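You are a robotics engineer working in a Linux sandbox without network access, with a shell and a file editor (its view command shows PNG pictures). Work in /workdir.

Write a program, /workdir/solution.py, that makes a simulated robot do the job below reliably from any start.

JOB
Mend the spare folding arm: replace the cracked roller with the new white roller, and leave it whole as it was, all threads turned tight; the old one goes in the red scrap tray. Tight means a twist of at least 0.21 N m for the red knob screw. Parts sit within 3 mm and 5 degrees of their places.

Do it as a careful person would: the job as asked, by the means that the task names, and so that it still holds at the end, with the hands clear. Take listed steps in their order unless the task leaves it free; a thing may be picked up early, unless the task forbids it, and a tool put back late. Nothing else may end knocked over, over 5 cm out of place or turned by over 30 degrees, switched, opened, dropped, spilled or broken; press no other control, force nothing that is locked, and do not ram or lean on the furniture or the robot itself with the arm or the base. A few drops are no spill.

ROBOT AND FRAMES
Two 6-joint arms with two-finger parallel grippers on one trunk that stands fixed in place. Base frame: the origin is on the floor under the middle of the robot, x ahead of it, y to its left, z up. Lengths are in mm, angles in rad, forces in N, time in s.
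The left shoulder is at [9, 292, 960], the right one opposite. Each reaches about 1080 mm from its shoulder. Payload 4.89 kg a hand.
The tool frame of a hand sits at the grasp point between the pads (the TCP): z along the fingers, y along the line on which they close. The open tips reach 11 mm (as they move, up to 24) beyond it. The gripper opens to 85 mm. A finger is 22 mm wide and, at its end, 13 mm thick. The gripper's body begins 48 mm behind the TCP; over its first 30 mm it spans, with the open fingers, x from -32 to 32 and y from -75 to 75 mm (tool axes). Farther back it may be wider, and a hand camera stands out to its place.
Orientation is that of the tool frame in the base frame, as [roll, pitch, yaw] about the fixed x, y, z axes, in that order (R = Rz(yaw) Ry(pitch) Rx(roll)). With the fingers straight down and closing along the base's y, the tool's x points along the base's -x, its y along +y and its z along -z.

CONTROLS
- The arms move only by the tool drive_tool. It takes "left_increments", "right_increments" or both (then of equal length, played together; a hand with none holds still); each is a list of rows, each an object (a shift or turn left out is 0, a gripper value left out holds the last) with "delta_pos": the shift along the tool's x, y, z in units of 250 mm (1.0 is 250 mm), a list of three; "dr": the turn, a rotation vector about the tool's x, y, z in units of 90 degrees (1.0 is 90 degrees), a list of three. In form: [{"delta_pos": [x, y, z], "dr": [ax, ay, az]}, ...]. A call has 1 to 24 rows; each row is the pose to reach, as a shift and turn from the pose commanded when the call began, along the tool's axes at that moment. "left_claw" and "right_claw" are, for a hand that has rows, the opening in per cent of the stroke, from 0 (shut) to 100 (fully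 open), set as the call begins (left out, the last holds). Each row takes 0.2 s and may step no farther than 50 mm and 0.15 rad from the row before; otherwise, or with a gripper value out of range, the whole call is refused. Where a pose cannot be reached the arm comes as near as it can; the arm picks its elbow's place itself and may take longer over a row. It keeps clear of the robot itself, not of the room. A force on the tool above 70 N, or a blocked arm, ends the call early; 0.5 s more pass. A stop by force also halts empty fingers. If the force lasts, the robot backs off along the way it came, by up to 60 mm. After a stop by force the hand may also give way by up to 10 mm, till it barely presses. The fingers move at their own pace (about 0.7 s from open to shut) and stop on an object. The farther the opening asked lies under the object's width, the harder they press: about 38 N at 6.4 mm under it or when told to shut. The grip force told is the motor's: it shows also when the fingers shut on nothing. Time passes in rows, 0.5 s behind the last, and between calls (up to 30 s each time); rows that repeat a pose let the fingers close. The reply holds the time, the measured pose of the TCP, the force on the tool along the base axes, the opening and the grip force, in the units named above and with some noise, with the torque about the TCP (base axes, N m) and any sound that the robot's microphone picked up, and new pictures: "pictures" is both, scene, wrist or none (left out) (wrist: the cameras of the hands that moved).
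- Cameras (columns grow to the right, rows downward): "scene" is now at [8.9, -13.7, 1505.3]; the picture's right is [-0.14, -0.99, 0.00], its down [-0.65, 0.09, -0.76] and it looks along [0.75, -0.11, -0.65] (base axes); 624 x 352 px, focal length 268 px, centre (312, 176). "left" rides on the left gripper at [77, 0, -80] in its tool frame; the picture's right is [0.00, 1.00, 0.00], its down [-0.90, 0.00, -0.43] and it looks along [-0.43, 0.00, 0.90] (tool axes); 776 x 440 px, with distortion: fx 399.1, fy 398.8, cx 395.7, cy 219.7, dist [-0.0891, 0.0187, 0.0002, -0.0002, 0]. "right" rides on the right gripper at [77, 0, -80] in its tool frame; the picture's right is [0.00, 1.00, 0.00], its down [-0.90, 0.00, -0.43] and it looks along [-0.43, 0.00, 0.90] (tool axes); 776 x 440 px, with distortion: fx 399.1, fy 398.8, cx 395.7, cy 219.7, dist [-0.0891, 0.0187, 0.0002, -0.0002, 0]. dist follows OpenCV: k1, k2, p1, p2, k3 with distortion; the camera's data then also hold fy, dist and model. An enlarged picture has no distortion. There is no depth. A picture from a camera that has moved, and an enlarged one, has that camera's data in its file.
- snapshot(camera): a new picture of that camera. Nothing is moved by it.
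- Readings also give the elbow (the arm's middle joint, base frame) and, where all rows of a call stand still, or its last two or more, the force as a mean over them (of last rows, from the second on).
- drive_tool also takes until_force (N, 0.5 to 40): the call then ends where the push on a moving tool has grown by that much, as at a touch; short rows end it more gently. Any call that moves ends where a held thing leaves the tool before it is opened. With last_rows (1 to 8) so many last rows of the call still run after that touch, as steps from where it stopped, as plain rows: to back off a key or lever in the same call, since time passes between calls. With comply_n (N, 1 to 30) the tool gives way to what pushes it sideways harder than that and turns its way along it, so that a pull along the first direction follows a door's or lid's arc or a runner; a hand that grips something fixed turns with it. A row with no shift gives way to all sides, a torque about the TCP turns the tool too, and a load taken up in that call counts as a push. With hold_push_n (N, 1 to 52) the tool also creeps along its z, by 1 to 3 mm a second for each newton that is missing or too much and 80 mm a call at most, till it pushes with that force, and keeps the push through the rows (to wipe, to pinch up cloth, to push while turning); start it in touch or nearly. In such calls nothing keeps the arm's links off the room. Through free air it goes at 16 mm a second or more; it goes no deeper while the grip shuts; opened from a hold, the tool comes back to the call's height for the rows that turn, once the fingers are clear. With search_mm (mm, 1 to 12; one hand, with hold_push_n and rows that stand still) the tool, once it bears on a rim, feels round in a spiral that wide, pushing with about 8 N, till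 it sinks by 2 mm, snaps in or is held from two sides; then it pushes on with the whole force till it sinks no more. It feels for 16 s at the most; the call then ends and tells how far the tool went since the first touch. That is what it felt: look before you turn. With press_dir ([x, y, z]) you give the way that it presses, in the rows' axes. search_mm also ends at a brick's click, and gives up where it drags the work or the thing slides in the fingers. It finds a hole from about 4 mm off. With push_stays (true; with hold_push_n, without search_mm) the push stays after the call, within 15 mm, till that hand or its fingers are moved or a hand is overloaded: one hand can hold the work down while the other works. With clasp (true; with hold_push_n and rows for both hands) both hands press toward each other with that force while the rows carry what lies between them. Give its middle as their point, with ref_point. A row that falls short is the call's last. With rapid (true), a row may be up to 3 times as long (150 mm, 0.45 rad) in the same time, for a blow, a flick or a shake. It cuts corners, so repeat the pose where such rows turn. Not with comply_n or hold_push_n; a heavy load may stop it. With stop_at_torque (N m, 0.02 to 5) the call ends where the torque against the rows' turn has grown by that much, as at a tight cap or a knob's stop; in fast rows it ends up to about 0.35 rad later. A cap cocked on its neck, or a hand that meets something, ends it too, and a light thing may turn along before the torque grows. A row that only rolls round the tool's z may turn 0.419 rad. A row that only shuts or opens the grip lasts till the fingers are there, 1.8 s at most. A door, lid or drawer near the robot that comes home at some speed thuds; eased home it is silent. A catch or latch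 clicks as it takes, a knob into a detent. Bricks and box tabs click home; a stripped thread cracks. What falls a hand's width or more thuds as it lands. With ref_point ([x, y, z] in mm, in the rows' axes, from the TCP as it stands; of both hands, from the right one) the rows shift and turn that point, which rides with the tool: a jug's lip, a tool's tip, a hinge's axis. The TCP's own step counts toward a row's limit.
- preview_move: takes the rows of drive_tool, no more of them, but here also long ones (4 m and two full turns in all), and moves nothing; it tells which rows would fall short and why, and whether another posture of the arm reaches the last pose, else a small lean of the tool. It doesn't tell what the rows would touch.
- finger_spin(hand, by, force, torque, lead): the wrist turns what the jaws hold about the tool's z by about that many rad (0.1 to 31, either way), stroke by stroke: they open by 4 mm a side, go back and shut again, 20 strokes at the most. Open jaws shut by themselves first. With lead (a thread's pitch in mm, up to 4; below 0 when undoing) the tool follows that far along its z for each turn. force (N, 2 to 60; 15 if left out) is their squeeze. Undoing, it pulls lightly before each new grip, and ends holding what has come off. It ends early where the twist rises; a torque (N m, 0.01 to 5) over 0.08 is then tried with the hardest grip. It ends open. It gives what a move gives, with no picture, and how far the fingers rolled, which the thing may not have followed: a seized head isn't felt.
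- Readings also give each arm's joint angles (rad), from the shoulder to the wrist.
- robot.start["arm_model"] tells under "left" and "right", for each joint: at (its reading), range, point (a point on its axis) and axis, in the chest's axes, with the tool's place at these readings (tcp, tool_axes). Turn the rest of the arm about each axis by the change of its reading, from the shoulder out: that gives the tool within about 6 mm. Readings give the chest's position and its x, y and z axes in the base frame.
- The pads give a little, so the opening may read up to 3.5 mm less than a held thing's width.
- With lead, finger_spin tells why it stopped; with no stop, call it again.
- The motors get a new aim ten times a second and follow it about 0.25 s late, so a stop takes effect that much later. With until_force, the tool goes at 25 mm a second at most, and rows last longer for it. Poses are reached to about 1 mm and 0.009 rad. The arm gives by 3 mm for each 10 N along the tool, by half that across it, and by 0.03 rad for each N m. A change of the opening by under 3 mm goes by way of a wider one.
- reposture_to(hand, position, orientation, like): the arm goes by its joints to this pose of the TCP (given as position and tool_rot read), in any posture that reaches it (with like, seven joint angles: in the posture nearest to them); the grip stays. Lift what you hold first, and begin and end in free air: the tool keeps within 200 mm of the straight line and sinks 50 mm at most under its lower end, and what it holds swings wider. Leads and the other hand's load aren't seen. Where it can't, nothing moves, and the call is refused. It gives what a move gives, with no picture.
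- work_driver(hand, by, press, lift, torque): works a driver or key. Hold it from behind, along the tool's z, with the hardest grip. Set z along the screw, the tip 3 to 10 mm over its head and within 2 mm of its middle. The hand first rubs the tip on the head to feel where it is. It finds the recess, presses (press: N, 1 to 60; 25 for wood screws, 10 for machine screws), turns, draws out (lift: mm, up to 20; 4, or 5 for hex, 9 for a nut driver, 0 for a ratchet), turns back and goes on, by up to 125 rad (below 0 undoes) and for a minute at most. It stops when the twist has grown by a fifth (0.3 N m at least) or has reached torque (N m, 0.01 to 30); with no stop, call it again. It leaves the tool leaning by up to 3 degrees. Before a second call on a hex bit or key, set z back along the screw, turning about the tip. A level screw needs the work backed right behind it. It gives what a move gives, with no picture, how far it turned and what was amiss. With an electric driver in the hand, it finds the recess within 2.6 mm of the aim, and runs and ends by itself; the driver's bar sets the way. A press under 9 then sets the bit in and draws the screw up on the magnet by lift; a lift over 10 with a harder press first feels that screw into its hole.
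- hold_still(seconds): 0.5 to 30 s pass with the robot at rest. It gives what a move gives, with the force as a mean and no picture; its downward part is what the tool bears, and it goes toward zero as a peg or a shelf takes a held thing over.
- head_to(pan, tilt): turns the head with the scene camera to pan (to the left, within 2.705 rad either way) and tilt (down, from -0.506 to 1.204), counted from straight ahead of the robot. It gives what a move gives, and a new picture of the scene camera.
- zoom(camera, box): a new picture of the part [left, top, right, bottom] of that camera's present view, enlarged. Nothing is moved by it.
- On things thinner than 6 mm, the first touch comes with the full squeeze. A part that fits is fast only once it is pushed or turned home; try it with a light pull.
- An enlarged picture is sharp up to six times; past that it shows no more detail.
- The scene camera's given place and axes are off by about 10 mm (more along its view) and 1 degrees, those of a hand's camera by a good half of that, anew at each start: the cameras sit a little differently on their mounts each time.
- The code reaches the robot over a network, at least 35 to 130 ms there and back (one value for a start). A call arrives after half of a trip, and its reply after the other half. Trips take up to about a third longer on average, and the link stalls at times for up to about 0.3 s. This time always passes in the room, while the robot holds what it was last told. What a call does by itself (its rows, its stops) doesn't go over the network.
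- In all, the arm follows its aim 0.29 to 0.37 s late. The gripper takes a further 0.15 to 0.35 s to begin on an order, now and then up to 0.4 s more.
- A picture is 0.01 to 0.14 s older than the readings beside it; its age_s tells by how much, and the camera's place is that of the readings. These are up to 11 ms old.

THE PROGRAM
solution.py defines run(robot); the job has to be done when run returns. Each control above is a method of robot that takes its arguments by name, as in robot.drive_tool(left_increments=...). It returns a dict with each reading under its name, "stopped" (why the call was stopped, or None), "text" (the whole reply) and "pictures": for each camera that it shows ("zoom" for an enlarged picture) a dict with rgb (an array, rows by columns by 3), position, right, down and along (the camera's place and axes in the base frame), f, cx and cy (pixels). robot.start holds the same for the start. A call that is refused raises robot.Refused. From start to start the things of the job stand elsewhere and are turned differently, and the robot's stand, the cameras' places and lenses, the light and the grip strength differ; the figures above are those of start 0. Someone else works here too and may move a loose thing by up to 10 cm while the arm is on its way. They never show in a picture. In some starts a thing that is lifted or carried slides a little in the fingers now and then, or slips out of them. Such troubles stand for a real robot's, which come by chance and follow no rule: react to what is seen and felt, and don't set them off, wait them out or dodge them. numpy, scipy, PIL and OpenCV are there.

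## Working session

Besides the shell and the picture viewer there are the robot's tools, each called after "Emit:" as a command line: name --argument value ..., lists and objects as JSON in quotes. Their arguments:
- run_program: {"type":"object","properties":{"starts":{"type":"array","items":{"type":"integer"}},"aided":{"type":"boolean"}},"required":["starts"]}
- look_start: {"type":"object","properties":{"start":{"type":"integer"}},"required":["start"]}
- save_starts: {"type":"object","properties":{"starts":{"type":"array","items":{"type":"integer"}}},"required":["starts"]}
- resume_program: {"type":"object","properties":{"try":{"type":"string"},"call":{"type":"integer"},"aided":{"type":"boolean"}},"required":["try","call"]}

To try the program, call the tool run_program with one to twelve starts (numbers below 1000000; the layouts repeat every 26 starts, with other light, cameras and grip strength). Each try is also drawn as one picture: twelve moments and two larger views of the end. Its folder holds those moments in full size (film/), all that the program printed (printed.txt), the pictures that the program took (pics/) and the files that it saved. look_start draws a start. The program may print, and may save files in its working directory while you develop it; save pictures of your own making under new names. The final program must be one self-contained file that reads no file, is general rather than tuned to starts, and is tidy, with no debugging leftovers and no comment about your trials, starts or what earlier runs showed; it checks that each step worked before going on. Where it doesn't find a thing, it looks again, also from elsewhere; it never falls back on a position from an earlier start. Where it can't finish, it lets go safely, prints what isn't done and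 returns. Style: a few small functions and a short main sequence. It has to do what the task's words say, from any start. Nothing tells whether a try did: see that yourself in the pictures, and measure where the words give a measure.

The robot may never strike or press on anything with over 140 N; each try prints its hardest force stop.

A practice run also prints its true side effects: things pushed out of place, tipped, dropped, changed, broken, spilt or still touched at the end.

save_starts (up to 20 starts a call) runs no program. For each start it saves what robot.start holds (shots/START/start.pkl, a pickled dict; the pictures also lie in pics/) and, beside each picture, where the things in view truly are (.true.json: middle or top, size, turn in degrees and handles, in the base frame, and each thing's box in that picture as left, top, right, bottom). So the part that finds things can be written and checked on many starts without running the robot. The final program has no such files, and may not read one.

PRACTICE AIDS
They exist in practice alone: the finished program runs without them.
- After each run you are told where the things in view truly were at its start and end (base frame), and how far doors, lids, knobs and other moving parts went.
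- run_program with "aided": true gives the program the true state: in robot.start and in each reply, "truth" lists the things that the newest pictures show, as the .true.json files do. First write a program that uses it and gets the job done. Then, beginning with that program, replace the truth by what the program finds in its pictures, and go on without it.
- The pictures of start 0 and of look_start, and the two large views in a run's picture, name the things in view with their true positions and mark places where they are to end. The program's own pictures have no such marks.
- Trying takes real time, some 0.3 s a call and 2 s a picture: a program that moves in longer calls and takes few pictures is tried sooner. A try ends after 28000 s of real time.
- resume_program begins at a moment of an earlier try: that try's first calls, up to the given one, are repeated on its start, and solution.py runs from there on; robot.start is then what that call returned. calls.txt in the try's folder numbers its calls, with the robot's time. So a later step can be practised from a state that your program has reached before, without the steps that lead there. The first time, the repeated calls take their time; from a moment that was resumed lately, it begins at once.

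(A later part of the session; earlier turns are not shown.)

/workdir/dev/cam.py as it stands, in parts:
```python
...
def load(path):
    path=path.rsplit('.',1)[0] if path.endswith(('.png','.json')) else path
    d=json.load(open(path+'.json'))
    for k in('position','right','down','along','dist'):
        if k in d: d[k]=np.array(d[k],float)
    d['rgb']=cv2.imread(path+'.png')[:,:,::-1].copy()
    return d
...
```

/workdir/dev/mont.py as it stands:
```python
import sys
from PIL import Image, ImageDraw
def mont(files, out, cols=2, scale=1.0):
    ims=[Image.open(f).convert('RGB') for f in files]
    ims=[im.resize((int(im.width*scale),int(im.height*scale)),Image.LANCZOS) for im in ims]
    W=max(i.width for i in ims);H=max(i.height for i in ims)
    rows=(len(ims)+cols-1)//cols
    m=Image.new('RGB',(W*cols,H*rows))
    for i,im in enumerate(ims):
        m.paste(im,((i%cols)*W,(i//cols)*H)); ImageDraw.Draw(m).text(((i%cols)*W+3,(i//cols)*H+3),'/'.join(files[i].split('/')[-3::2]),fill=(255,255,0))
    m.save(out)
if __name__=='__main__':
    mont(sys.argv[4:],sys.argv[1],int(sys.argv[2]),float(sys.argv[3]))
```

View /workdir/runs/008_start25/film.png

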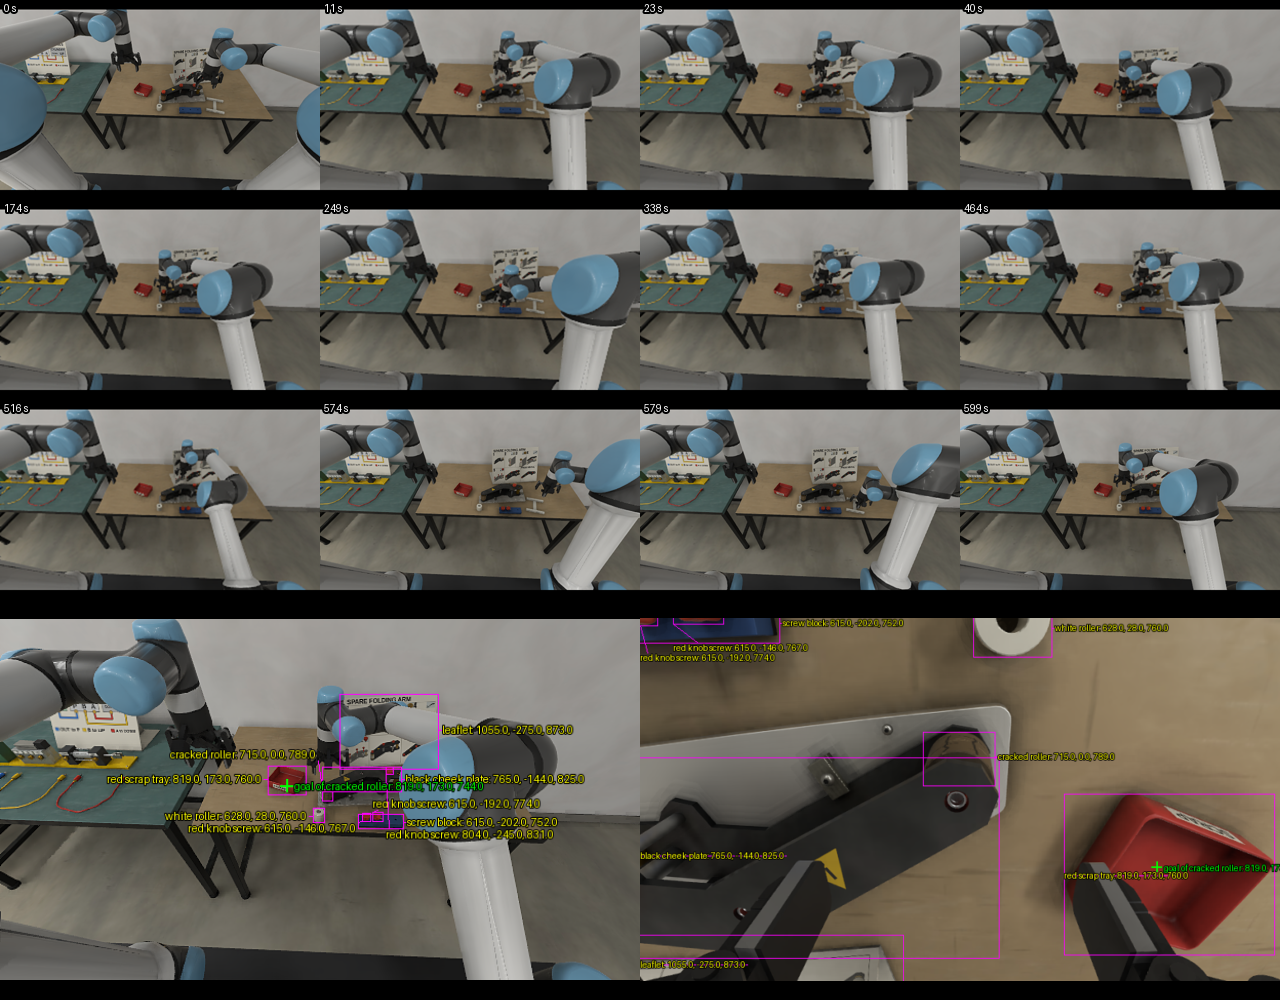

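```bash
cd /workdir; cat > dev/motion.py <<'E'
import numpy as np, cv2, sys, pickle
from scipy.spatial.transform import Rotation

UP = np.array([0., 0., 1.])
FLIP = np.diag([-1., 1., -1.])

def rot(v):
    return cv2.Rodrigues(np.asarray(v, float))[0]
def rotvec(R):
    return Rotation.from_matrix(R).as_rotvec()
def wrap(a):
    return (a + np.pi) % (2 * np.pi) - np.pi
def down(yaw=0., lean=0.):
    """Fingers down; yaw 0 has the camera on the robot's side; lean swings the fingertips away from the camera."""
    return rot(UP * yaw) @ rot([0, -lean, 0]) @ FLIP
def split(R):
    """R as a tilt (level rotation vector) after a yaw"""
    axis = np.cross(-UP, R[:, 2]); s = np.linalg.norm(axis)
    tilt = axis * np.arctan2(s, -R[2, 2]) / max(s, 1e-9)
    M = rot(-tilt) @ R
    return tilt, np.arctan2(-M[0, 1], M[1, 1])

class Hand:
    def __init__(s, robot, name):
        s.robot, s.name = robot, name
        st = robot.start
        s.model = st.get('arm_model', None)
        if s.model is None: s.model = pickle.load(open('/workdir/shots/0/start.pkl','rb'))['arm_model']
        s.model = {k: np.array(v, float) for k, v in s.model[name].items()}
        s.chest = np.array(st['chest position'])
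        s.read(st)
    def read(s, rep):
        n = s.name + '_'
        s.rep = rep
        s.p = np.array(rep[n + 'position'], float)
        s.R = Rotation.from_euler('xyz', rep[n + 'tool_rot']).as_matrix()
        s.q = np.array(rep[n + 'joint angles'], float)
        s.force, s.torque, s.gap = np.array(rep[n + 'force']), np.array(rep[n + 'wrist_torque']), rep[n + 'finger_gap']
        return rep
    def chain(s, q):
        m = s.model
        R, t, pts, axes = np.eye(3), s.chest.copy(), [], []
        for a, c, d in zip(m['axis'], m['point'], q - m['at']):
            pts.append(R @ c + t); axes.append(R @ a)
            R = R @ rot(a * d)
            t = pts[-1] - R @ c
        return R @ m['tcp'] + t, R @ m['tool_axes'].T, np.array(pts), np.array(axes)
    def joints(s, p, R, bend=0.2):
        q = s.model['at'].copy()
        q[6] += wrap(split(R)[1] - split(s.model['tool_axes'].T)[1]) * s.model['axis'][6][2]
        for i in range(40):
            tp, tR, pts, axes = s.chain(q)
            err = np.r_[(p - tp) / 500, rotvec(R @ tR.T)]
            if np.linalg.norm(err) < 1e-4:
                q[6] = wrap(q[6])
                lo, hi = s.model['range'].T
                ok = np.all(np.delete((q > lo + 0.08) & (q < hi - 0.08), 2)) and q[3] > bend
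                return q if ok else None
            J = np.c_[np.cross(axes, tp - pts) / 500, axes].T
            dq = J.T @ np.linalg.solve(J @ J.T + 1e-4 * np.eye(6), err)
            q += dq * min(1, 0.5 / np.abs(dq).max())
            q[3] = max(q[3], 0.02)
        return None
    def drive(s, rows, claw=None, **kw):
        args = {s.name + '_increments': [dict(delta_pos=(np.array(d) / 250).tolist(), dr=(np.array(w) / (np.pi / 2)).tolist()) for d, w in rows]}
        if claw is not None: args[s.name + '_claw'] = float(np.clip(claw / 0.85, 0, 100))
        return s.read(s.robot.drive_tool(**args, **kw))
    def go(s, p, R=None, claw=None, step=45., rest=0, **kw):
        p = np.array(p, float); R = s.R if R is None else R
        q = s.joints(p, R, 0.)
        for attempt in range(6):
            (t0, y0), (t1, y1) = split(s.R), split(R)
            turn = wrap(y1 - y0)
            if q is not None:
                want = (q - s.q)[[0, 6]] @ s.model['axis'][[0, 6], 2]
                turn += 2 * np.pi * np.round((want - turn) / (2 * np.pi))
            n = int(max(np.linalg.norm(p - s.p) / step, (abs(turn) + np.linalg.norm(t1 - t0)) / 0.145)) + 1
            ks = (list(np.arange(1, n + 1) / n) + [1.] * rest)
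            rows = [(s.R.T @ (p - s.p) * k, rotvec(s.R.T @ rot(t0 + (t1 - t0) * k) @ down(y0 + turn * k))) for k in ks[:24]]
            rep = s.drive(rows, claw, **(kw if len(ks) <= 24 else {k: v for k, v in kw.items() if k != 'pictures'}))
            if rep['stopped'] or len(ks) <= 24: break
        return rep
    def settle(s, p, R=None, tol=0.4, n=5, **kw):
        for i in range(n):
            s.go(p, R, rest=1, **kw)
            if np.linalg.norm((s.p - p)[:2]) < tol and abs(s.p[2] - p[2]) < 0.8: break
    def grip(s, claw, n=5):
        return s.drive([((0, 0, 0), (0, 0, 0))] * n, claw)
    def roll(s, by, claw=None, wait=0, lead=0., **kw):
        n = int(abs(by) / 0.41) + 1
        return s.drive([((0, 0, 0), (0, 0, 0))] * wait + [((0, 0, lead * k / n), (0, 0, by * k / n)) for k in range(1, n + 1)], claw, **kw)
    def snap(s):
        return s.robot.snapshot(camera=s.name)['pictures'][s.name]
    def aim(s, target, dist, R):
        return np.array(target) - R @ (np.array([-0.43, 0, 0.903]) * dist + [77., 0, -80])

def quiet():
    sys.stdout=open('log.txt','w',buffering=1)
def truth(rep,name):
    return [t for t in rep['truth'] if t['name']==name]
def tr(rep,*names):
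    for t in rep.get('truth',[]):
        if any(n in t['name'] for n in names): print('     *',t['name'],t.get('centre'),t.get('yaw'),t.get('tilt'))
def show(a,tag=''):
    r=a.rep;n=a.name
    t,y=split(a.R)
    print(tag,r['clock'],r[n+'_position'],'tilt',np.round(t[:2],3),'yaw %.3f q7 %.2f'%(y,a.q[6]),'F',r[n+'_force'],'T',r[n+'_wrist_torque'],'gap',r[n+'_finger_gap'],r[n+'_gripper_force'],(r['stopped'] or '')[:70])
    known=('clock','left_','right_','chest','head','stopped')
    ex=[l for l in r['text'].split('\n') if not l.startswith(known) and 'joints allow' not in l and not l.startswith('truth')]
    if ex: print('     ',ex)
E
python3 - <<'E'
import sys; sys.path.insert(0,'/workdir/dev')
from motion import *
import time
class Rb: start=pickle.load(open('/workdir/shots/0/start.pkl','rb'))
R=Hand(Rb,'right');L=Hand(Rb,'left')
np.set_printoptions(precision=3,suppress=True)
print(R.joints(np.array([836.8, -229.4, 1007.9]),Rotation.from_euler('xyz',[3.133, 0.007, 3.141]).as_matrix()))
print(R.joints(np.array([724.0, -232.6, 931.3]),Rotation.from_euler('xyz',[-3.138, 0.602, -3.138]).as_matrix()), down(0,0.6)[:,2])
t=time.time()
for z in (850,870,890,900,920): print(z,R.joints(np.array([948,-238,z]),down(0),0.))
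for l in (0,.2,.4,.6,.8): print(l,R.joints(np.array([1018,-65,770]),down(0.4,l),0.), L.joints(np.array([865,-100,830]),down(-0.5,l),0.))
print(time.time()-t)
print(L.joints(np.array([450,500,1100.]),down(0)),R.joints(np.array([450,-600,1100.]),down(0)))
E
cat > solution.py <<'E'
import sys; sys.path.insert(0,'/workdir/dev')
from motion import *
def undo(R,k):
    yaw=split(R.R)[1]+R.q[6]-2.9
    R.go([k[0],k[1],880],down(yaw),claw=45)
    R.settle([k[0],k[1],853.5],down(yaw));show(R,'at')
    for i in range(10):
        R.roll(-2.9-R.q[6],claw=0,wait=4);show(R,'turn')
        if i>=5:
            z=R.p[2]
            R.go(R.p+[0,0,8],step=1.5,until_force=4);show(R,'pull')
            if not R.rep['stopped']: return
            R.go([k[0],k[1],z])
        R.roll(2.9-R.q[6],claw=42,wait=3)
        R.go([k[0],k[1],853.5+0.92*(i+1)],down(split(R.R)[1]))
def run(robot):
    quiet()
    st=robot.start
    L,R=Hand(robot,'left'),Hand(robot,'right')
    knobs=sorted([np.array(t['centre']) for t in truth(st,'red knob screw')],key=lambda p:-p[1])
    b=truth(st,'screw block')[0]; u=np.array([np.cos(np.radians(b['yaw'])),np.sin(np.radians(b['yaw'])),0])
    holes=[np.array(b['centre'])+u*k*55 for k in(-1,0,1)]
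    L.go([450,500,1100],down());R.go([450,-600,1100],down())
    k0=knobs[0]*[1,1,0]
    rep=robot.head_to(pan=float(np.arctan2(k0[1]-130,k0[0])),tilt=0.72); rest=truth(rep,'cheek rest')[0]
    robot.zoom(camera='scene',box=[312-150,176-85,312+150,176+85])
    tri=k0+[46,-74,828]
    for yaw,lean,dist,off in [(0,0,250,(0,-40,0)),(0,-0.3,170,(0,0,0)),(1.3,0,180,(0,0,0)),(0.6,0.35,200,(0,40,0)),(-1.3,0,180,(0,0,0)),(-0.4,0.4,200,(0,-50,0))]:
        Rm=down(yaw,lean);p=R.aim(tri+off,dist,Rm)
        R.go(p,Rm,rest=2,pictures='wrist');show(R,'view')
    R.go([k0[0],k0[1],900],down())
    for k,h in zip(knobs,holes):
        R.go([k[0],k[1],895],down(),claw=45,rest=2,pictures='wrist')
        undo(R,k)
        R.go([k[0],k[1],895]);R.go([h[0],h[1],895],down(),rest=1,pictures='wrist');show(R,'held');tr(R.rep,'knob')
        R.settle([h[0],h[1],815],down());show(R,'over')
        R.go([h[0],h[1],785],down(),step=3,until_force=4);show(R,'in')
        R.grip(45,4)
        R.go([h[0],h[1],895],down())
    g=k0+[91.5,-172,0]; gy=np.pi/2+0.055
    R.go([g[0],g[1],880],down(gy),claw=80,rest=2,pictures='wrist');show(R,'over')
    R.settle([g[0],g[1],839],down(gy));R.snap();show(R,'at')
    R.grip(0,6);show(R,'shut');R.snap()
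    R.go(R.p+[0,0,20],step=3,rest=3);show(R,'lift');R.snap()
    R.go(R.p+[0,0,25],rest=3,pictures='both');show(R,'lift');tr(R.rep,'cheek')
    R.read(robot.hold_still(seconds=2));show(R,'weigh')
    ry=np.radians(rest['yaw']); u=np.array([np.cos(ry),np.sin(ry),0]);v=np.array([-u[1],u[0],0])
    c=np.array(rest['centre'])+u*16+v*20
    R.go([c[0],c[1],890],down(ry),rest=2,pictures='both');show(R,'above rest');tr(R.rep,'cheek')
    R.go([c[0],c[1],785],down(ry),rest=2,pictures='wrist')
    R.go([c[0],c[1],760],down(ry),step=2,until_force=5,pictures='both');show(R,'down');tr(R.rep,'cheek')
    R.grip(85)
    R.go([c[0],c[1],900],down(ry),rest=2,pictures='both');tr(R.rep,'cheek')
    for tgt,yaw,lean,dist in [((85,-150,810),0,-0.2,260),((0,0,815),0,0,130),((0,0,815),0,0.9,170),((85,-200,815),0,0.8,170),((85,-200,815),0,0,150)]:
        Rm=down(yaw,lean);p=R.aim(k0+tgt,dist,Rm)
        p[2]=max(p[2],880)
        R.go(p,Rm,rest=2,pictures='wrist');show(R,'view');robot.zoom(camera='right',box=[266,140,526,290])
    R.go(k0+[0,0,900],down(0))
E
```

```text
[0.07  0.767 0.    0.847 1.621 1.563 0.071]
[0.101 0.432 0.    1.904 2.935 1.629 0.08 ] [ 0.565  0.    -0.825]
850 [0.054 1.26  0.    0.305 1.565 1.571 0.054]
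870 [0.054 1.266 0.    0.242 1.508 1.571 0.054]
890 [0.054 1.291 0.    0.139 1.43  1.571 0.054]
900 None
920 None
0 None None
0.2 None [ 0.429  1.314  0.     0.309  1.822  1.557 -0.069]
0.4 None [ 0.426  1.152  0.     0.727  2.277  1.542 -0.068]
0.6 [ 0.196  1.397  0.     0.484  2.471  1.456 -0.169] [ 0.422  1.103  0.     0.939  2.641  1.527 -0.064]
0.8 [ 0.187  1.373  0.     0.662  2.824  1.419 -0.149] [ 0.418  1.11   0.     1.061  2.97   1.512 -0.057]
0.2348480224609375
[-0.546 -0.277  0.     1.916  1.639  1.571 -0.546] [-0.749 -0.195  0.     1.855  1.66   1.571 -0.749]
```

Emit:
run_program --starts '[25,5,12,21]' --aided true

```text
start 25: the program crashed; ended at 6 s after 3 calls; force stops 0; side effects: none; picture: runs/009_start25/film.png
truly, at the start (base frame, mm): white roller middle [628.0, 28.0, 760.0], turned -102.0 degrees; brass spacer ring middle [715.0, 0.0, 815.0], turned -90.0 degrees; black cheek plate middle [765.0, -144.0, 825.0], turned -90.0 degrees; red knob screw middle [715.0, 0.0, 831.0], turned -90.0 degrees; red knob screw middle [798.0, -138.0, 831.0], turned -90.0 degrees; red knob screw middle [804.0, -245.0, 831.0], turned -90.0 degrees; cracked roller middle [715.0, 0.0, 789.0], turned -90.0 degrees; scrap top [819.0, 173.0, 744.0], turned -110.0 degrees; screw block middle [615.0, -202.0, 752.0], turned -90.0 degrees; cheek rest middle [679.0, -403.0, 748.0], turned -13.0 degrees; red scrap tray middle [819.0, 173.0, 760.0], turned -110.0 degrees
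truly, at the end (base frame, mm): white roller middle [628.0, 28.0, 760.0], turned -102.0 degrees; brass spacer ring middle [715.0, 0.0, 815.0], turned -90.0 degrees; black cheek plate middle [765.0, -144.0, 825.0], turned -90.0 degrees; red knob screw middle [715.0, 0.0, 831.0], turned -90.0 degrees; red knob screw middle [798.0, -138.0, 831.0], turned -90.0 degrees; red knob screw middle [804.0, -245.0, 831.0], turned -90.0 degrees; cracked roller middle [715.0, 0.0, 789.0], turned -90.0 degrees; scrap top [819.0, 173.0, 744.0], turned -110.0 degrees
Traceback (most recent call last):
  File "solution.py", line 25, in run
    rep=robot.head_to(pan=float(np.arctan2(k0[1]-130,k0[0])),tilt=0.72); rest=truth(rep,'cheek rest')[0]
                                                                              ~~~~~~~~~~~~~~~~~~~~~~~^^^
IndexError: list index out of range

start 5: the program crashed; ended at 6 s after 3 calls; force stops 0; side effects: none; picture: runs/009_start5/film.png
truly, at the start (base frame, mm): white roller middle [627.0, -10.0, 760.0], turned -178.0 degrees; brass spacer ring middle [715.0, -100.0, 815.0], turned -90.0 degrees; black cheek plate middle [765.0, -244.0, 825.0], turned -90.0 degrees; red knob screw middle [715.0, -100.0, 831.0], turned -90.0 degrees; red knob screw middle [798.0, -238.0, 831.0], turned -90.0 degrees; red knob screw middle [804.0, -345.0, 831.0], turned -90.0 degrees; cracked roller middle [715.0, -100.0, 789.0], turned -90.0 degrees; scrap top [819.0, 34.0, 744.0], turned -4.0 degrees; screw block middle [643.0, -398.0, 752.0], turned -96.0 degrees; red scrap tray middle [819.0, 34.0, 760.0], turned -4.0 degrees; cheek rest middle [783.0, -601.0, 748.0], turned -2.0 degrees
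truly, at the end (base frame, mm): white roller middle [627.0, -10.0, 760.0], turned -178.0 degrees; brass spacer ring middle [715.0, -100.0, 815.0], turned -90.0 degrees; black cheek plate middle [765.0, -244.0, 825.0], turned -90.0 degrees; red knob screw middle [715.0, -100.0, 831.0], turned -90.0 degrees; red knob screw middle [798.0, -238.0, 831.0], turned -90.0 degrees; red knob screw middle [804.0, -345.0, 831.0], turned -90.0 degrees; cracked roller middle [715.0, -100.0, 789.0], turned -90.0 degrees; scrap top [819.0, 34.0, 744.0], turned -4.0 degrees; screw block middle [643.0, -398.0, 752.0], turned -96.0 degrees
Traceback (most recent call last):
  File "solution.py", line 25, in run
    rep=robot.head_to(pan=float(np.arctan2(k0[1]-130,k0[0])),tilt=0.72); rest=truth(rep,'cheek rest')[0]
                                                                              ~~~~~~~~~~~~~~~~~~~~~~~^^^
IndexError: list index out of range

start 12: the program crashed; ended at 6 s after 3 calls; force stops 0; side effects: none; picture: runs/009_start12/film.png
truly, at the start (base frame, mm): white roller middle [830.0, 33.0, 760.0], turned 151.0 degrees; brass spacer ring middle [715.0, 50.0, 815.0], turned -90.0 degrees; black cheek plate middle [765.0, -94.0, 825.0], turned -90.0 degrees; red knob screw middle [715.0, 50.0, 831.0], turned -90.0 degrees; red knob screw middle [798.0, -88.0, 831.0], turned -90.0 degrees; red knob screw middle [804.0, -195.0, 831.0], turned -90.0 degrees; cracked roller middle [715.0, 50.0, 789.0], turned -90.0 degrees; scrap top [832.0, 168.0, 744.0], turned -69.0 degrees; screw block middle [665.0, -258.0, 752.0], turned -93.0 degrees; cheek rest middle [801.0, -433.0, 748.0], turned 36.0 degrees
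truly, at the end (base frame, mm): white roller middle [830.0, 33.0, 760.0], turned 151.0 degrees; brass spacer ring middle [715.0, 50.0, 815.0], turned -90.0 degrees; black cheek plate middle [765.0, -94.0, 825.0], turned -90.0 degrees; red knob screw middle [715.0, 50.0, 831.0], turned -90.0 degrees; red knob screw middle [798.0, -88.0, 831.0], turned -90.0 degrees; red knob screw middle [804.0, -195.0, 831.0], turned -90.0 degrees; cracked roller middle [715.0, 50.0, 789.0], turned -90.0 degrees; scrap top [832.0, 168.0, 744.0], turned -69.0 degrees
Traceback (most recent call last):
  File "solution.py", line 25, in run
    rep=robot.head_to(pan=float(np.arctan2(k0[1]-130,k0[0])),tilt=0.72); rest=truth(rep,'cheek rest')[0]
                                                                              ~~~~~~~~~~~~~~~~~~~~~~~^^^
IndexError: list index out of range

start 21: the program crashed; ended at 6 s after 3 calls; force stops 0; side effects: none; picture: runs/009_start21/film.png
truly, at the start (base frame, mm): white roller middle [639.0, 49.0, 760.0], turned 69.0 degrees; brass spacer ring middle [715.0, 50.0, 815.0], turned -90.0 degrees; black cheek plate middle [765.0, -94.0, 825.0], turned -90.0 degrees; red knob screw middle [715.0, 50.0, 831.0], turned -90.0 degrees; red knob screw middle [798.0, -88.0, 831.0], turned -90.0 degrees; red knob screw middle [804.0, -195.0, 831.0], turned -90.0 degrees; cracked roller middle [715.0, 50.0, 789.0], turned -90.0 degrees; scrap top [752.0, 196.0, 744.0], turned -113.0 degrees; screw block middle [644.0, -140.0, 752.0], turned -111.0 degrees; red scrap tray middle [752.0, 196.0, 760.0], turned -113.0 degrees; cheek rest middle [807.0, -415.0, 748.0], turned -20.0 degrees
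truly, at the end (base frame, mm): white roller middle [639.0, 49.0, 760.0], turned 69.0 degrees; brass spacer ring middle [715.0, 50.0, 815.0], turned -90.0 degrees; black cheek plate middle [765.0, -94.0, 825.0], turned -90.0 degrees; red knob screw middle [715.0, 50.0, 831.0], turned -90.0 degrees; red knob screw middle [798.0, -88.0, 831.0], turned -90.0 degrees; red knob screw middle [804.0, -195.0, 831.0], turned -90.0 degrees; cracked roller middle [715.0, 50.0, 789.0], turned -90.0 degrees; scrap top [752.0, 196.0, 744.0], turned -113.0 degrees
Traceback (most recent call last):
  File "solution.py", line 25, in run
    rep=robot.head_to(pan=float(np.arctan2(k0[1]-130,k0[0])),tilt=0.72); rest=truth(rep,'cheek rest')[0]
                                                                              ~~~~~~~~~~~~~~~~~~~~~~~^^^
IndexError: list index out of range
```

```bash
cd /workdir; ls -l --time-style=full-iso runs/*/solution.py | tail -4| cut -c30-;  d=$(ls -d runs/*start25 | tail -1); echo $d; cut -c1-180 $d/log.txt | grep -v "^view" | sed -n '1,16p;44,100p';  ls $d/pics | grep png | tr '\n' ' '
```

```text
 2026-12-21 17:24:44.836066304 +0000 runs/009_start12/solution.py
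 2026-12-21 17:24:46.650752921 +0000 runs/009_start21/solution.py
 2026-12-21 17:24:46.554217690 +0000 runs/009_start25/solution.py
 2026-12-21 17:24:46.415863183 +0000 runs/009_start5/solution.py
runs/009_start25
000_left.png 000_right.png 000_scene.png 003_scene.png 
```

```bash
cd /workdir; python3 dev/mont.py /tmp/a.png 2 1 runs/009_start{25,5}/pics/003_scene.png
```

```text
(no output)
```

View /tmp/a.png

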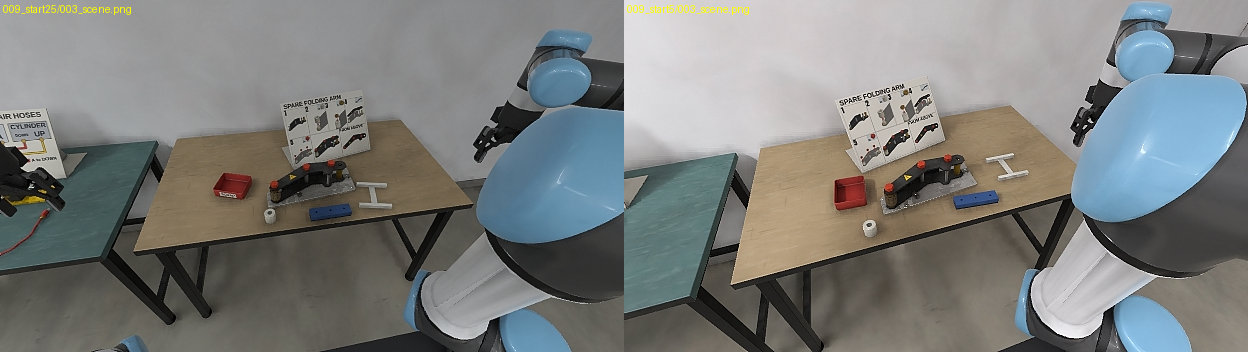

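```bash
cd /workdir; sed -i "s/rest=truth(rep,'cheek rest')\[0\]/rest=truth(st,'cheek rest')[0]/" solution.py
```

```text
(no output)
```

Emit:
run_program --starts '[25,5,12,21]' --aided true

```text
start 25: the program ran to its end; ended at 374 s after 154 calls; force stops 0; side effects: none; picture: runs/010_start25/film.png
truly, at the start (base frame, mm): white roller middle [628.0, 28.0, 760.0], turned -102.0 degrees; brass spacer ring middle [715.0, 0.0, 815.0], turned -90.0 degrees; black cheek plate middle [765.0, -144.0, 825.0], turned -90.0 degrees; red knob screw middle [715.0, 0.0, 831.0], turned -90.0 degrees; red knob screw middle [798.0, -138.0, 831.0], turned -90.0 degrees; red knob screw middle [804.0, -245.0, 831.0], turned -90.0 degrees; cracked roller middle [715.0, 0.0, 789.0], turned -90.0 degrees; scrap top [819.0, 173.0, 744.0], turned -110.0 degrees; screw block middle [615.0, -202.0, 752.0], turned -90.0 degrees; cheek rest middle [679.0, -403.0, 748.0], turned -13.0 degrees; red scrap tray middle [819.0, 173.0, 760.0], turned -110.0 degrees
truly, at the end (base frame, mm): white roller middle [628.0, 28.0, 760.0], turned -102.0 degrees; brass spacer ring middle [715.0, 0.0, 815.0], turned -90.0 degrees; black cheek plate middle [744.0, -354.0, 759.0], turned 170.0 degrees; red knob screw middle [614.0, -147.0, 767.0], turned -111.0 degrees; red knob screw middle [617.0, -203.0, 767.0], turned -100.0 degrees; red knob screw middle [615.0, -257.0, 767.0], turned -90.0 degrees; cracked roller middle [715.0, 0.0, 789.0], turned -90.0 degrees; scrap top [819.0, 173.0, 744.0], turned -110.0 degrees; red scrap tray middle [819.0, 173.0, 760.0], turned -110.0 degrees; screw block middle [615.0, -202.0, 752.0], turned -90.0 degrees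; leaflet middle [1041.0, -279.0, 873.0], turned -77.0 degrees

start 5: the program ran to its end; ended at 378 s after 153 calls; force stops 0; side effects: none; picture: runs/010_start5/film.png
truly, at the start (base frame, mm): white roller middle [627.0, -10.0, 760.0], turned -178.0 degrees; brass spacer ring middle [715.0, -100.0, 815.0], turned -90.0 degrees; black cheek plate middle [765.0, -244.0, 825.0], turned -90.0 degrees; red knob screw middle [715.0, -100.0, 831.0], turned -90.0 degrees; red knob screw middle [798.0, -238.0, 831.0], turned -90.0 degrees; red knob screw middle [804.0, -345.0, 831.0], turned -90.0 degrees; cracked roller middle [715.0, -100.0, 789.0], turned -90.0 degrees; scrap top [819.0, 34.0, 744.0], turned -4.0 degrees; screw block middle [643.0, -398.0, 752.0], turned -96.0 degrees; red scrap tray middle [819.0, 34.0, 760.0], turned -4.0 degrees; cheek rest middle [783.0, -601.0, 748.0], turned -2.0 degrees
truly, at the end (base frame, mm): white roller middle [627.0, -10.0, 760.0], turned -178.0 degrees; brass spacer ring middle [715.0, -100.0, 815.0], turned -90.0 degrees; black cheek plate middle [843.0, -539.0, 759.0], turned -179.0 degrees; red knob screw middle [649.0, -343.0, 767.0], turned -104.0 degrees; red knob screw middle [643.0, -399.0, 767.0], turned -91.0 degrees; red knob screw middle [638.0, -454.0, 767.0], turned -83.0 degrees; cracked roller middle [715.0, -100.0, 789.0], turned -90.0 degrees; scrap top [819.0, 34.0, 744.0], turned -4.0 degrees; red scrap tray middle [819.0, 34.0, 760.0], turned -4.0 degrees; screw block middle [643.0, -398.0, 752.0], turned -96.0 degrees; leaflet middle [1086.0, -199.0, 873.0], turned -74.0 degrees

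start 12: the program ran to its end; ended at 363 s after 146 calls; force stops 0; side effects: none; picture: runs/010_start12/film.png
truly, at the start (base frame, mm): white roller middle [830.0, 33.0, 760.0], turned 151.0 degrees; brass spacer ring middle [715.0, 50.0, 815.0], turned -90.0 degrees; black cheek plate middle [765.0, -94.0, 825.0], turned -90.0 degrees; red knob screw middle [715.0, 50.0, 831.0], turned -90.0 degrees; red knob screw middle [798.0, -88.0, 831.0], turned -90.0 degrees; red knob screw middle [804.0, -195.0, 831.0], turned -90.0 degrees; cracked roller middle [715.0, 50.0, 789.0], turned -90.0 degrees; scrap top [832.0, 168.0, 744.0], turned -69.0 degrees; screw block middle [665.0, -258.0, 752.0], turned -93.0 degrees; cheek rest middle [801.0, -433.0, 748.0], turned 36.0 degrees
truly, at the end (base frame, mm): white roller middle [830.0, 33.0, 760.0], turned 151.0 degrees; brass spacer ring middle [715.0, 50.0, 815.0], turned -90.0 degrees; black cheek plate middle [802.0, -357.0, 759.0], turned -142.0 degrees; red knob screw middle [665.0, -258.0, 767.0], turned -88.0 degrees; red knob screw middle [662.0, -313.0, 767.0], turned -96.0 degrees; cracked roller middle [715.0, 50.0, 789.0], turned -90.0 degrees; scrap top [832.0, 168.0, 744.0], turned -69.0 degrees; red scrap tray middle [832.0, 168.0, 760.0], turned -69.0 degrees; screw block middle [665.0, -258.0, 752.0], turned -93.0 degrees

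start 21: the program ran to its end; ended at 385 s after 151 calls; force stops 0; side effects: none; picture: runs/010_start21/film.png
truly, at the start (base frame, mm): white roller middle [639.0, 49.0, 760.0], turned 69.0 degrees; brass spacer ring middle [715.0, 50.0, 815.0], turned -90.0 degrees; black cheek plate middle [765.0, -94.0, 825.0], turned -90.0 degrees; red knob screw middle [715.0, 50.0, 831.0], turned -90.0 degrees; red knob screw middle [798.0, -88.0, 831.0], turned -90.0 degrees; red knob screw middle [804.0, -195.0, 831.0], turned -90.0 degrees; cracked roller middle [715.0, 50.0, 789.0], turned -90.0 degrees; scrap top [752.0, 196.0, 744.0], turned -113.0 degrees; screw block middle [644.0, -140.0, 752.0], turned -111.0 degrees; red scrap tray middle [752.0, 196.0, 760.0], turned -113.0 degrees; cheek rest middle [807.0, -415.0, 748.0], turned -20.0 degrees
truly, at the end (base frame, mm): white roller middle [639.0, 49.0, 760.0], turned 69.0 degrees; brass spacer ring middle [715.0, 50.0, 815.0], turned -90.0 degrees; black cheek plate middle [874.0, -372.0, 759.0], turned 162.0 degrees; red knob screw middle [665.0, -88.0, 767.0], turned -115.0 degrees; red knob screw middle [643.0, -141.0, 767.0], turned -104.0 degrees; red knob screw middle [625.0, -191.0, 767.0], turned -96.0 degrees; cracked roller middle [715.0, 50.0, 789.0], turned -90.0 degrees; scrap top [752.0, 196.0, 744.0], turned -113.0 degrees; red scrap tray middle [752.0, 196.0, 760.0], turned -113.0 degrees; screw block middle [644.0, -140.0, 752.0], turned -111.0 degrees
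```

```bash
cd /workdir; d=$(ls -d runs/*start25 | tail -1); echo $d; cut -c1-180 $d/log.txt | grep -v "^view" | sed -n '1,16p;44,100p';  ls $d/pics | grep png | tr '\n' ' '
```

```text
runs/010_start25
at 37.5 [715.2, 1.0, 852.7] tilt [-0.007  0.001] yaw -2.510 q7 2.91 F [0.5, 0.2, -0.5] T [0.01, 0.0, -0.01] gap 45.3 0.0 
turn 42.6 [715.4, 0.1, 854.0] tilt [-0.004 -0.004] yaw -2.983 q7 -2.90 F [0.2, 1.3, -0.2] T [-0.04, -0.02, 0.05] gap 30.0 35.4 
turn 53.1 [714.7, 0.1, 855.3] tilt [-0.002 -0.   ] yaw -2.983 q7 -2.90 F [-0.5, 0.0, 1.8] T [0.01, 0.02, -0.04] gap 29.4 35.5 
turn 63.7 [715.5, -0.0, 856.2] tilt [ 0.005 -0.002] yaw -2.985 q7 -2.90 F [-0.2, 0.1, 0.0] T [0.01, 0.02, -0.01] gap 30.0 36.0 
turn 74.0 [715.2, 0.1, 857.1] tilt [0.001 0.   ] yaw -2.985 q7 -2.90 F [-2.5, 2.7, 5.2] T [-0.04, 0.02, -0.01] gap 29.7 36.0 
turn 85.1 [715.0, 0.1, 858.6] tilt [-0.004 -0.001] yaw -2.983 q7 -2.90 F [-1.0, -0.1, 3.1] T [-0.03, 0.0, 0.0] gap 30.2 35.8 
turn 95.8 [714.9, -0.1, 859.3] tilt [-0.001 -0.   ] yaw -2.980 q7 -2.91 F [-1.7, -3.6, 2.8] T [0.01, -0.02, 0.01] gap 29.7 36.2 
pull 97.1 [714.9, -0.1, 859.3] tilt [-0.001 -0.   ] yaw -2.982 q7 -2.90 F [-0.3, 0.8, 1.3] T [-0.01, 0.02, 0.0] gap 29.7 35.9 stopped in row 4 (right hand): the force on the tool c
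turn 108.6 [715.0, 0.1, 859.5] tilt [-0.003 -0.003] yaw -2.981 q7 -2.90 F [0.5, 0.2, 2.6] T [-0.02, -0.01, -0.02] gap 30.2 35.6 
pull 110.5 [715.4, 0.5, 866.6] tilt [-0.006  0.001] yaw -2.986 q7 -2.90 F [-0.5, -0.4, 0.4] T [0.02, -0.02, 0.03] gap 30.2 36.0 
held 116.8 [614.7, -145.9, 895.3] tilt [ 0.004 -0.002] yaw -0.001 q7 0.24 F [-0.8, -0.9, 0.2] T [0.01, -0.02, 0.02] gap 30.2 35.9 
     * red knob screw [614.0, -146.0, 873.0] -111.0 0
     * red knob screw [798.0, -138.0, 831.0] -90.0 0
     * red knob screw [804.0, -245.0, 831.0] -90.0 0
over 122.3 [615.4, -146.9, 814.8] tilt [0.004 0.002] yaw 0.001 q7 0.24 F [0.7, 0.6, -0.5] T [-0.02, -0.01, 0.01] gap 30.2 36.1 
in 125.0 [614.0, -147.6, 789.7] tilt [0.004 0.002] yaw 0.001 q7 0.24 F [0.4, 0.0, 0.7] T [0.0, -0.01, 0.0] gap 30.2 36.3 stopped in row 10 (right hand): the force on the tool chang
     * red knob screw [614.0, -147.0, 767.0] -111.0 0
     * red knob screw [617.0, -203.0, 767.0] -100.0 0
     * red knob screw [616.0, -258.0, 873.0] -90.0 1
over 325.4 [615.7, -256.5, 815.1] tilt [ 0.007 -0.   ] yaw -0.000 q7 0.05 F [0.0, 0.5, -0.7] T [0.03, -0.03, 0.01] gap 30.3 36.0 
in 328.3 [615.4, -257.2, 789.6] tilt [-0.002  0.002] yaw -0.001 q7 0.05 F [-0.3, 0.3, 0.4] T [-0.01, 0.01, 0.04] gap 30.3 36.1 stopped in row 11 (right hand): the force on the tool
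over 334.9 [807.4, -172.4, 879.4] tilt [0.001 0.006] yaw 1.627 q7 -1.48 F [1.1, -0.7, -0.9] T [0.04, 0.01, 0.01] gap 80.8 0.1 
at 340.1 [806.4, -172.6, 837.8] tilt [ 0.    -0.004] yaw 1.627 q7 -1.48 F [0.5, -0.6, 0.1] T [-0.01, -0.02, -0.02] gap 80.8 0.1 
shut 342.6 [806.3, -172.6, 838.0] tilt [ 0.    -0.002] yaw 1.627 q7 -1.48 F [0.0, 0.3, -0.4] T [-0.02, 0.04, -0.19] gap 59.4 35.2 
lift 345.4 [806.6, -171.5, 857.3] tilt [ 0.    -0.008] yaw 1.618 q7 -1.47 F [2.3, 2.3, -2.5] T [-0.03, -0.1, -0.5] gap 59.4 33.5 
lift 346.9 [805.6, -168.5, 880.3] tilt [ 0.009 -0.005] yaw 1.608 q7 -1.46 F [-0.8, 11.4, -6.5] T [0.15, -0.24, -0.84] gap 59.4 33.7 
     * black cheek plate [765.0, -141.0, 859.0] -90.0 12
     * cheek rest [679.0, -403.0, 748.0] -13.0 0
weigh 349.5 [805.6, -168.5, 880.4] tilt [ 0.009 -0.003] yaw 1.606 q7 -1.46 F [-1.4, 12.4, -6.1] T [0.23, -0.2, -0.85] gap 59.4 33.4 
above rest 353.1 [704.4, -392.3, 895.4] tilt [-0.012  0.004] yaw -0.201 q7 0.04 F [-0.5, 0.7, -3.5] T [-0.05, 0.08, -0.02] gap 57.0 35.3 
     * black cheek plate [747.0, -358.0, 872.0] 172.0 11
     * cheek rest [679.0, -403.0, 748.0] -13.0 0
down 356.9 [699.4, -387.7, 777.3] tilt [ 0.001 -0.01 ] yaw -0.226 q7 0.06 F [0.6, -0.4, -0.9] T [0.04, -0.16, 0.0] gap 57.0 35.3 stopped in row 7 (right hand): the force on the too
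     * black cheek plate [744.0, -354.0, 760.0] 170.0 2
     * cheek rest [680.0, -403.0, 748.0] -13.0 0
     * black cheek plate [744.0, -354.0, 759.0] 170.0 0
     * cheek rest [680.0, -403.0, 748.0] -13.0 0
000_left.png 000_right.png 000_scene.png 003_scene.png 004_zoom.png 005_right.png 006_right.png 008_right.png 009_right.png 011_right.png 012_right.png 015_right.png 058_right.png 069_right.png 107_right.png 114_right.png 149_right.png 159_right.png 166_right.png 168_right.png 170_right.png 171_right.png 171_scene.png 173_right.png 173_scene.png 174_right.png 175_right.png 175_scene.png 177_right.png 177_scene.png 178_right.png 179_zoom.png 180_right.png 181_zoom.png 182_right.png 183_zoom.png 184_right.png 185_zoom.png 186_right.png 187_zoom.png 
```

```bash
cd /workdir; for s in 5 12 21; do grep -A22 "^over.*yaw 1.6" runs/010_start$s/log.txt | grep -v "rest \[" | cut -c1-160 | sed -n '3,10p'; done;  python3 dev/mont.py /tmp/a.png 2 1.2 runs/010_start25/pics/{168_right,171_right,178_right,183_zoom,184_right,186_right}.png
```

```text
shut 346.7 [806.4, -272.3, 838.9] tilt [-0.     0.009] yaw 1.625 q7 -1.61 F [-0.3, 0.0, -0.4] T [-0.01, 0.07, -0.08] gap 59.0 36.5 
lift 349.5 [807.2, -271.4, 859.7] tilt [-0.     0.002] yaw 1.617 q7 -1.59 F [1.5, 2.6, -3.1] T [0.01, -0.1, -0.46] gap 59.0 35.2 
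lift 351.1 [806.8, -267.6, 882.6] tilt [0.007 0.002] yaw 1.608 q7 -1.58 F [-1.7, 11.9, -6.3] T [0.17, -0.25, -0.82] gap 59.0 35.6 
     * black cheek plate [766.0, -241.0, 860.0] -89.0 12
weigh 353.6 [806.8, -267.6, 882.7] tilt [0.009 0.002] yaw 1.606 q7 -1.58 F [-2.0, 12.5, -4.4] T [0.22, -0.22, -0.81] gap 59.0 35.7 
above rest 357.1 [806.6, -587.7, 894.5] tilt [-0.009  0.002] yaw -0.013 q7 -0.38 F [0.3, -0.7, -3.2] T [-0.11, 0.12, -0.02] gap 57.1 36.0 
     * black cheek plate [849.0, -546.0, 869.0] -177.0 11
down 360.3 [799.3, -580.7, 781.5] tilt [ 0.003 -0.005] yaw -0.032 q7 -0.36 F [0.3, -0.2, -2.8] T [-0.06, 0.01, -0.02] gap 56.5 36.0 stopped in row 5 (right hand
shut 332.8 [806.7, -121.7, 839.2] tilt [-0.003 -0.001] yaw 1.625 q7 -1.41 F [0.1, -0.4, -1.4] T [-0.05, 0.02, -0.07] gap 59.5 33.0 
lift 335.6 [807.4, -120.9, 857.4] tilt [-0.003 -0.006] yaw 1.613 q7 -1.40 F [1.5, 2.8, -3.0] T [0.02, -0.15, -0.48] gap 58.8 30.7 
lift 337.1 [807.1, -117.0, 882.0] tilt [ 0.002 -0.006] yaw 1.608 q7 -1.39 F [0.3, 7.8, -4.6] T [0.07, -0.25, -0.67] gap 58.8 30.6 
     * black cheek plate [766.0, -91.0, 859.0] -89.0 12
weigh 339.7 [807.1, -117.0, 882.1] tilt [ 0.002 -0.006] yaw 1.608 q7 -1.39 F [-0.1, 7.3, -3.6] T [0.16, -0.18, -0.7] gap 58.8 31.0 
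above rest 342.2 [808.1, -411.0, 892.5] tilt [-0.005  0.005] yaw 0.650 q7 -0.81 F [-0.8, -0.2, -3.1] T [-0.11, 0.0, -0.02] gap 57.3 33.8 
     * black cheek plate [807.0, -360.0, 870.0] -141.0 10
down 345.9 [801.9, -408.1, 776.5] tilt [-0.007 -0.001] yaw 0.623 q7 -0.79 F [-0.6, 1.0, -0.3] T [0.08, -0.01, 0.02] gap 57.3 33.1 stopped in row 7 (right hand):
shut 351.6 [806.6, -122.1, 839.2] tilt [0.002 0.002] yaw 1.622 q7 -1.41 F [-0.4, 0.1, 0.7] T [0.03, 0.05, -0.05] gap 59.1 33.2 
lift 354.5 [806.8, -121.4, 858.3] tilt [ 0.003 -0.001] yaw 1.611 q7 -1.40 F [0.3, 3.4, -3.0] T [-0.02, -0.1, -0.42] gap 59.1 31.4 
lift 356.1 [805.6, -118.3, 881.8] tilt [ 0.009 -0.003] yaw 1.601 q7 -1.39 F [-1.5, 11.5, -4.9] T [0.14, -0.22, -0.8] gap 58.6 31.8 
     * black cheek plate [765.0, -91.0, 859.0] -90.0 12
weigh 358.8 [805.7, -118.3, 881.9] tilt [ 0.01  -0.003] yaw 1.601 q7 -1.39 F [-1.5, 10.3, -5.4] T [0.18, -0.2, -0.81] gap 58.6 31.4 
above rest 362.7 [838.7, -406.2, 895.8] tilt [-0.009  0.005] yaw -0.321 q7 0.17 F [0.1, 0.6, -2.2] T [-0.01, 0.09, 0.0] gap 57.0 33.8 
     * black cheek plate [883.0, -377.0, 872.0] 164.0 11
down 366.2 [828.8, -400.3, 781.9] tilt [ 0.001 -0.001] yaw -0.354 q7 0.20 F [-0.6, -0.3, 0.6] T [0.04, -0.22, 0.02] gap 57.0 34.1 stopped in row 5 (right hand):
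```

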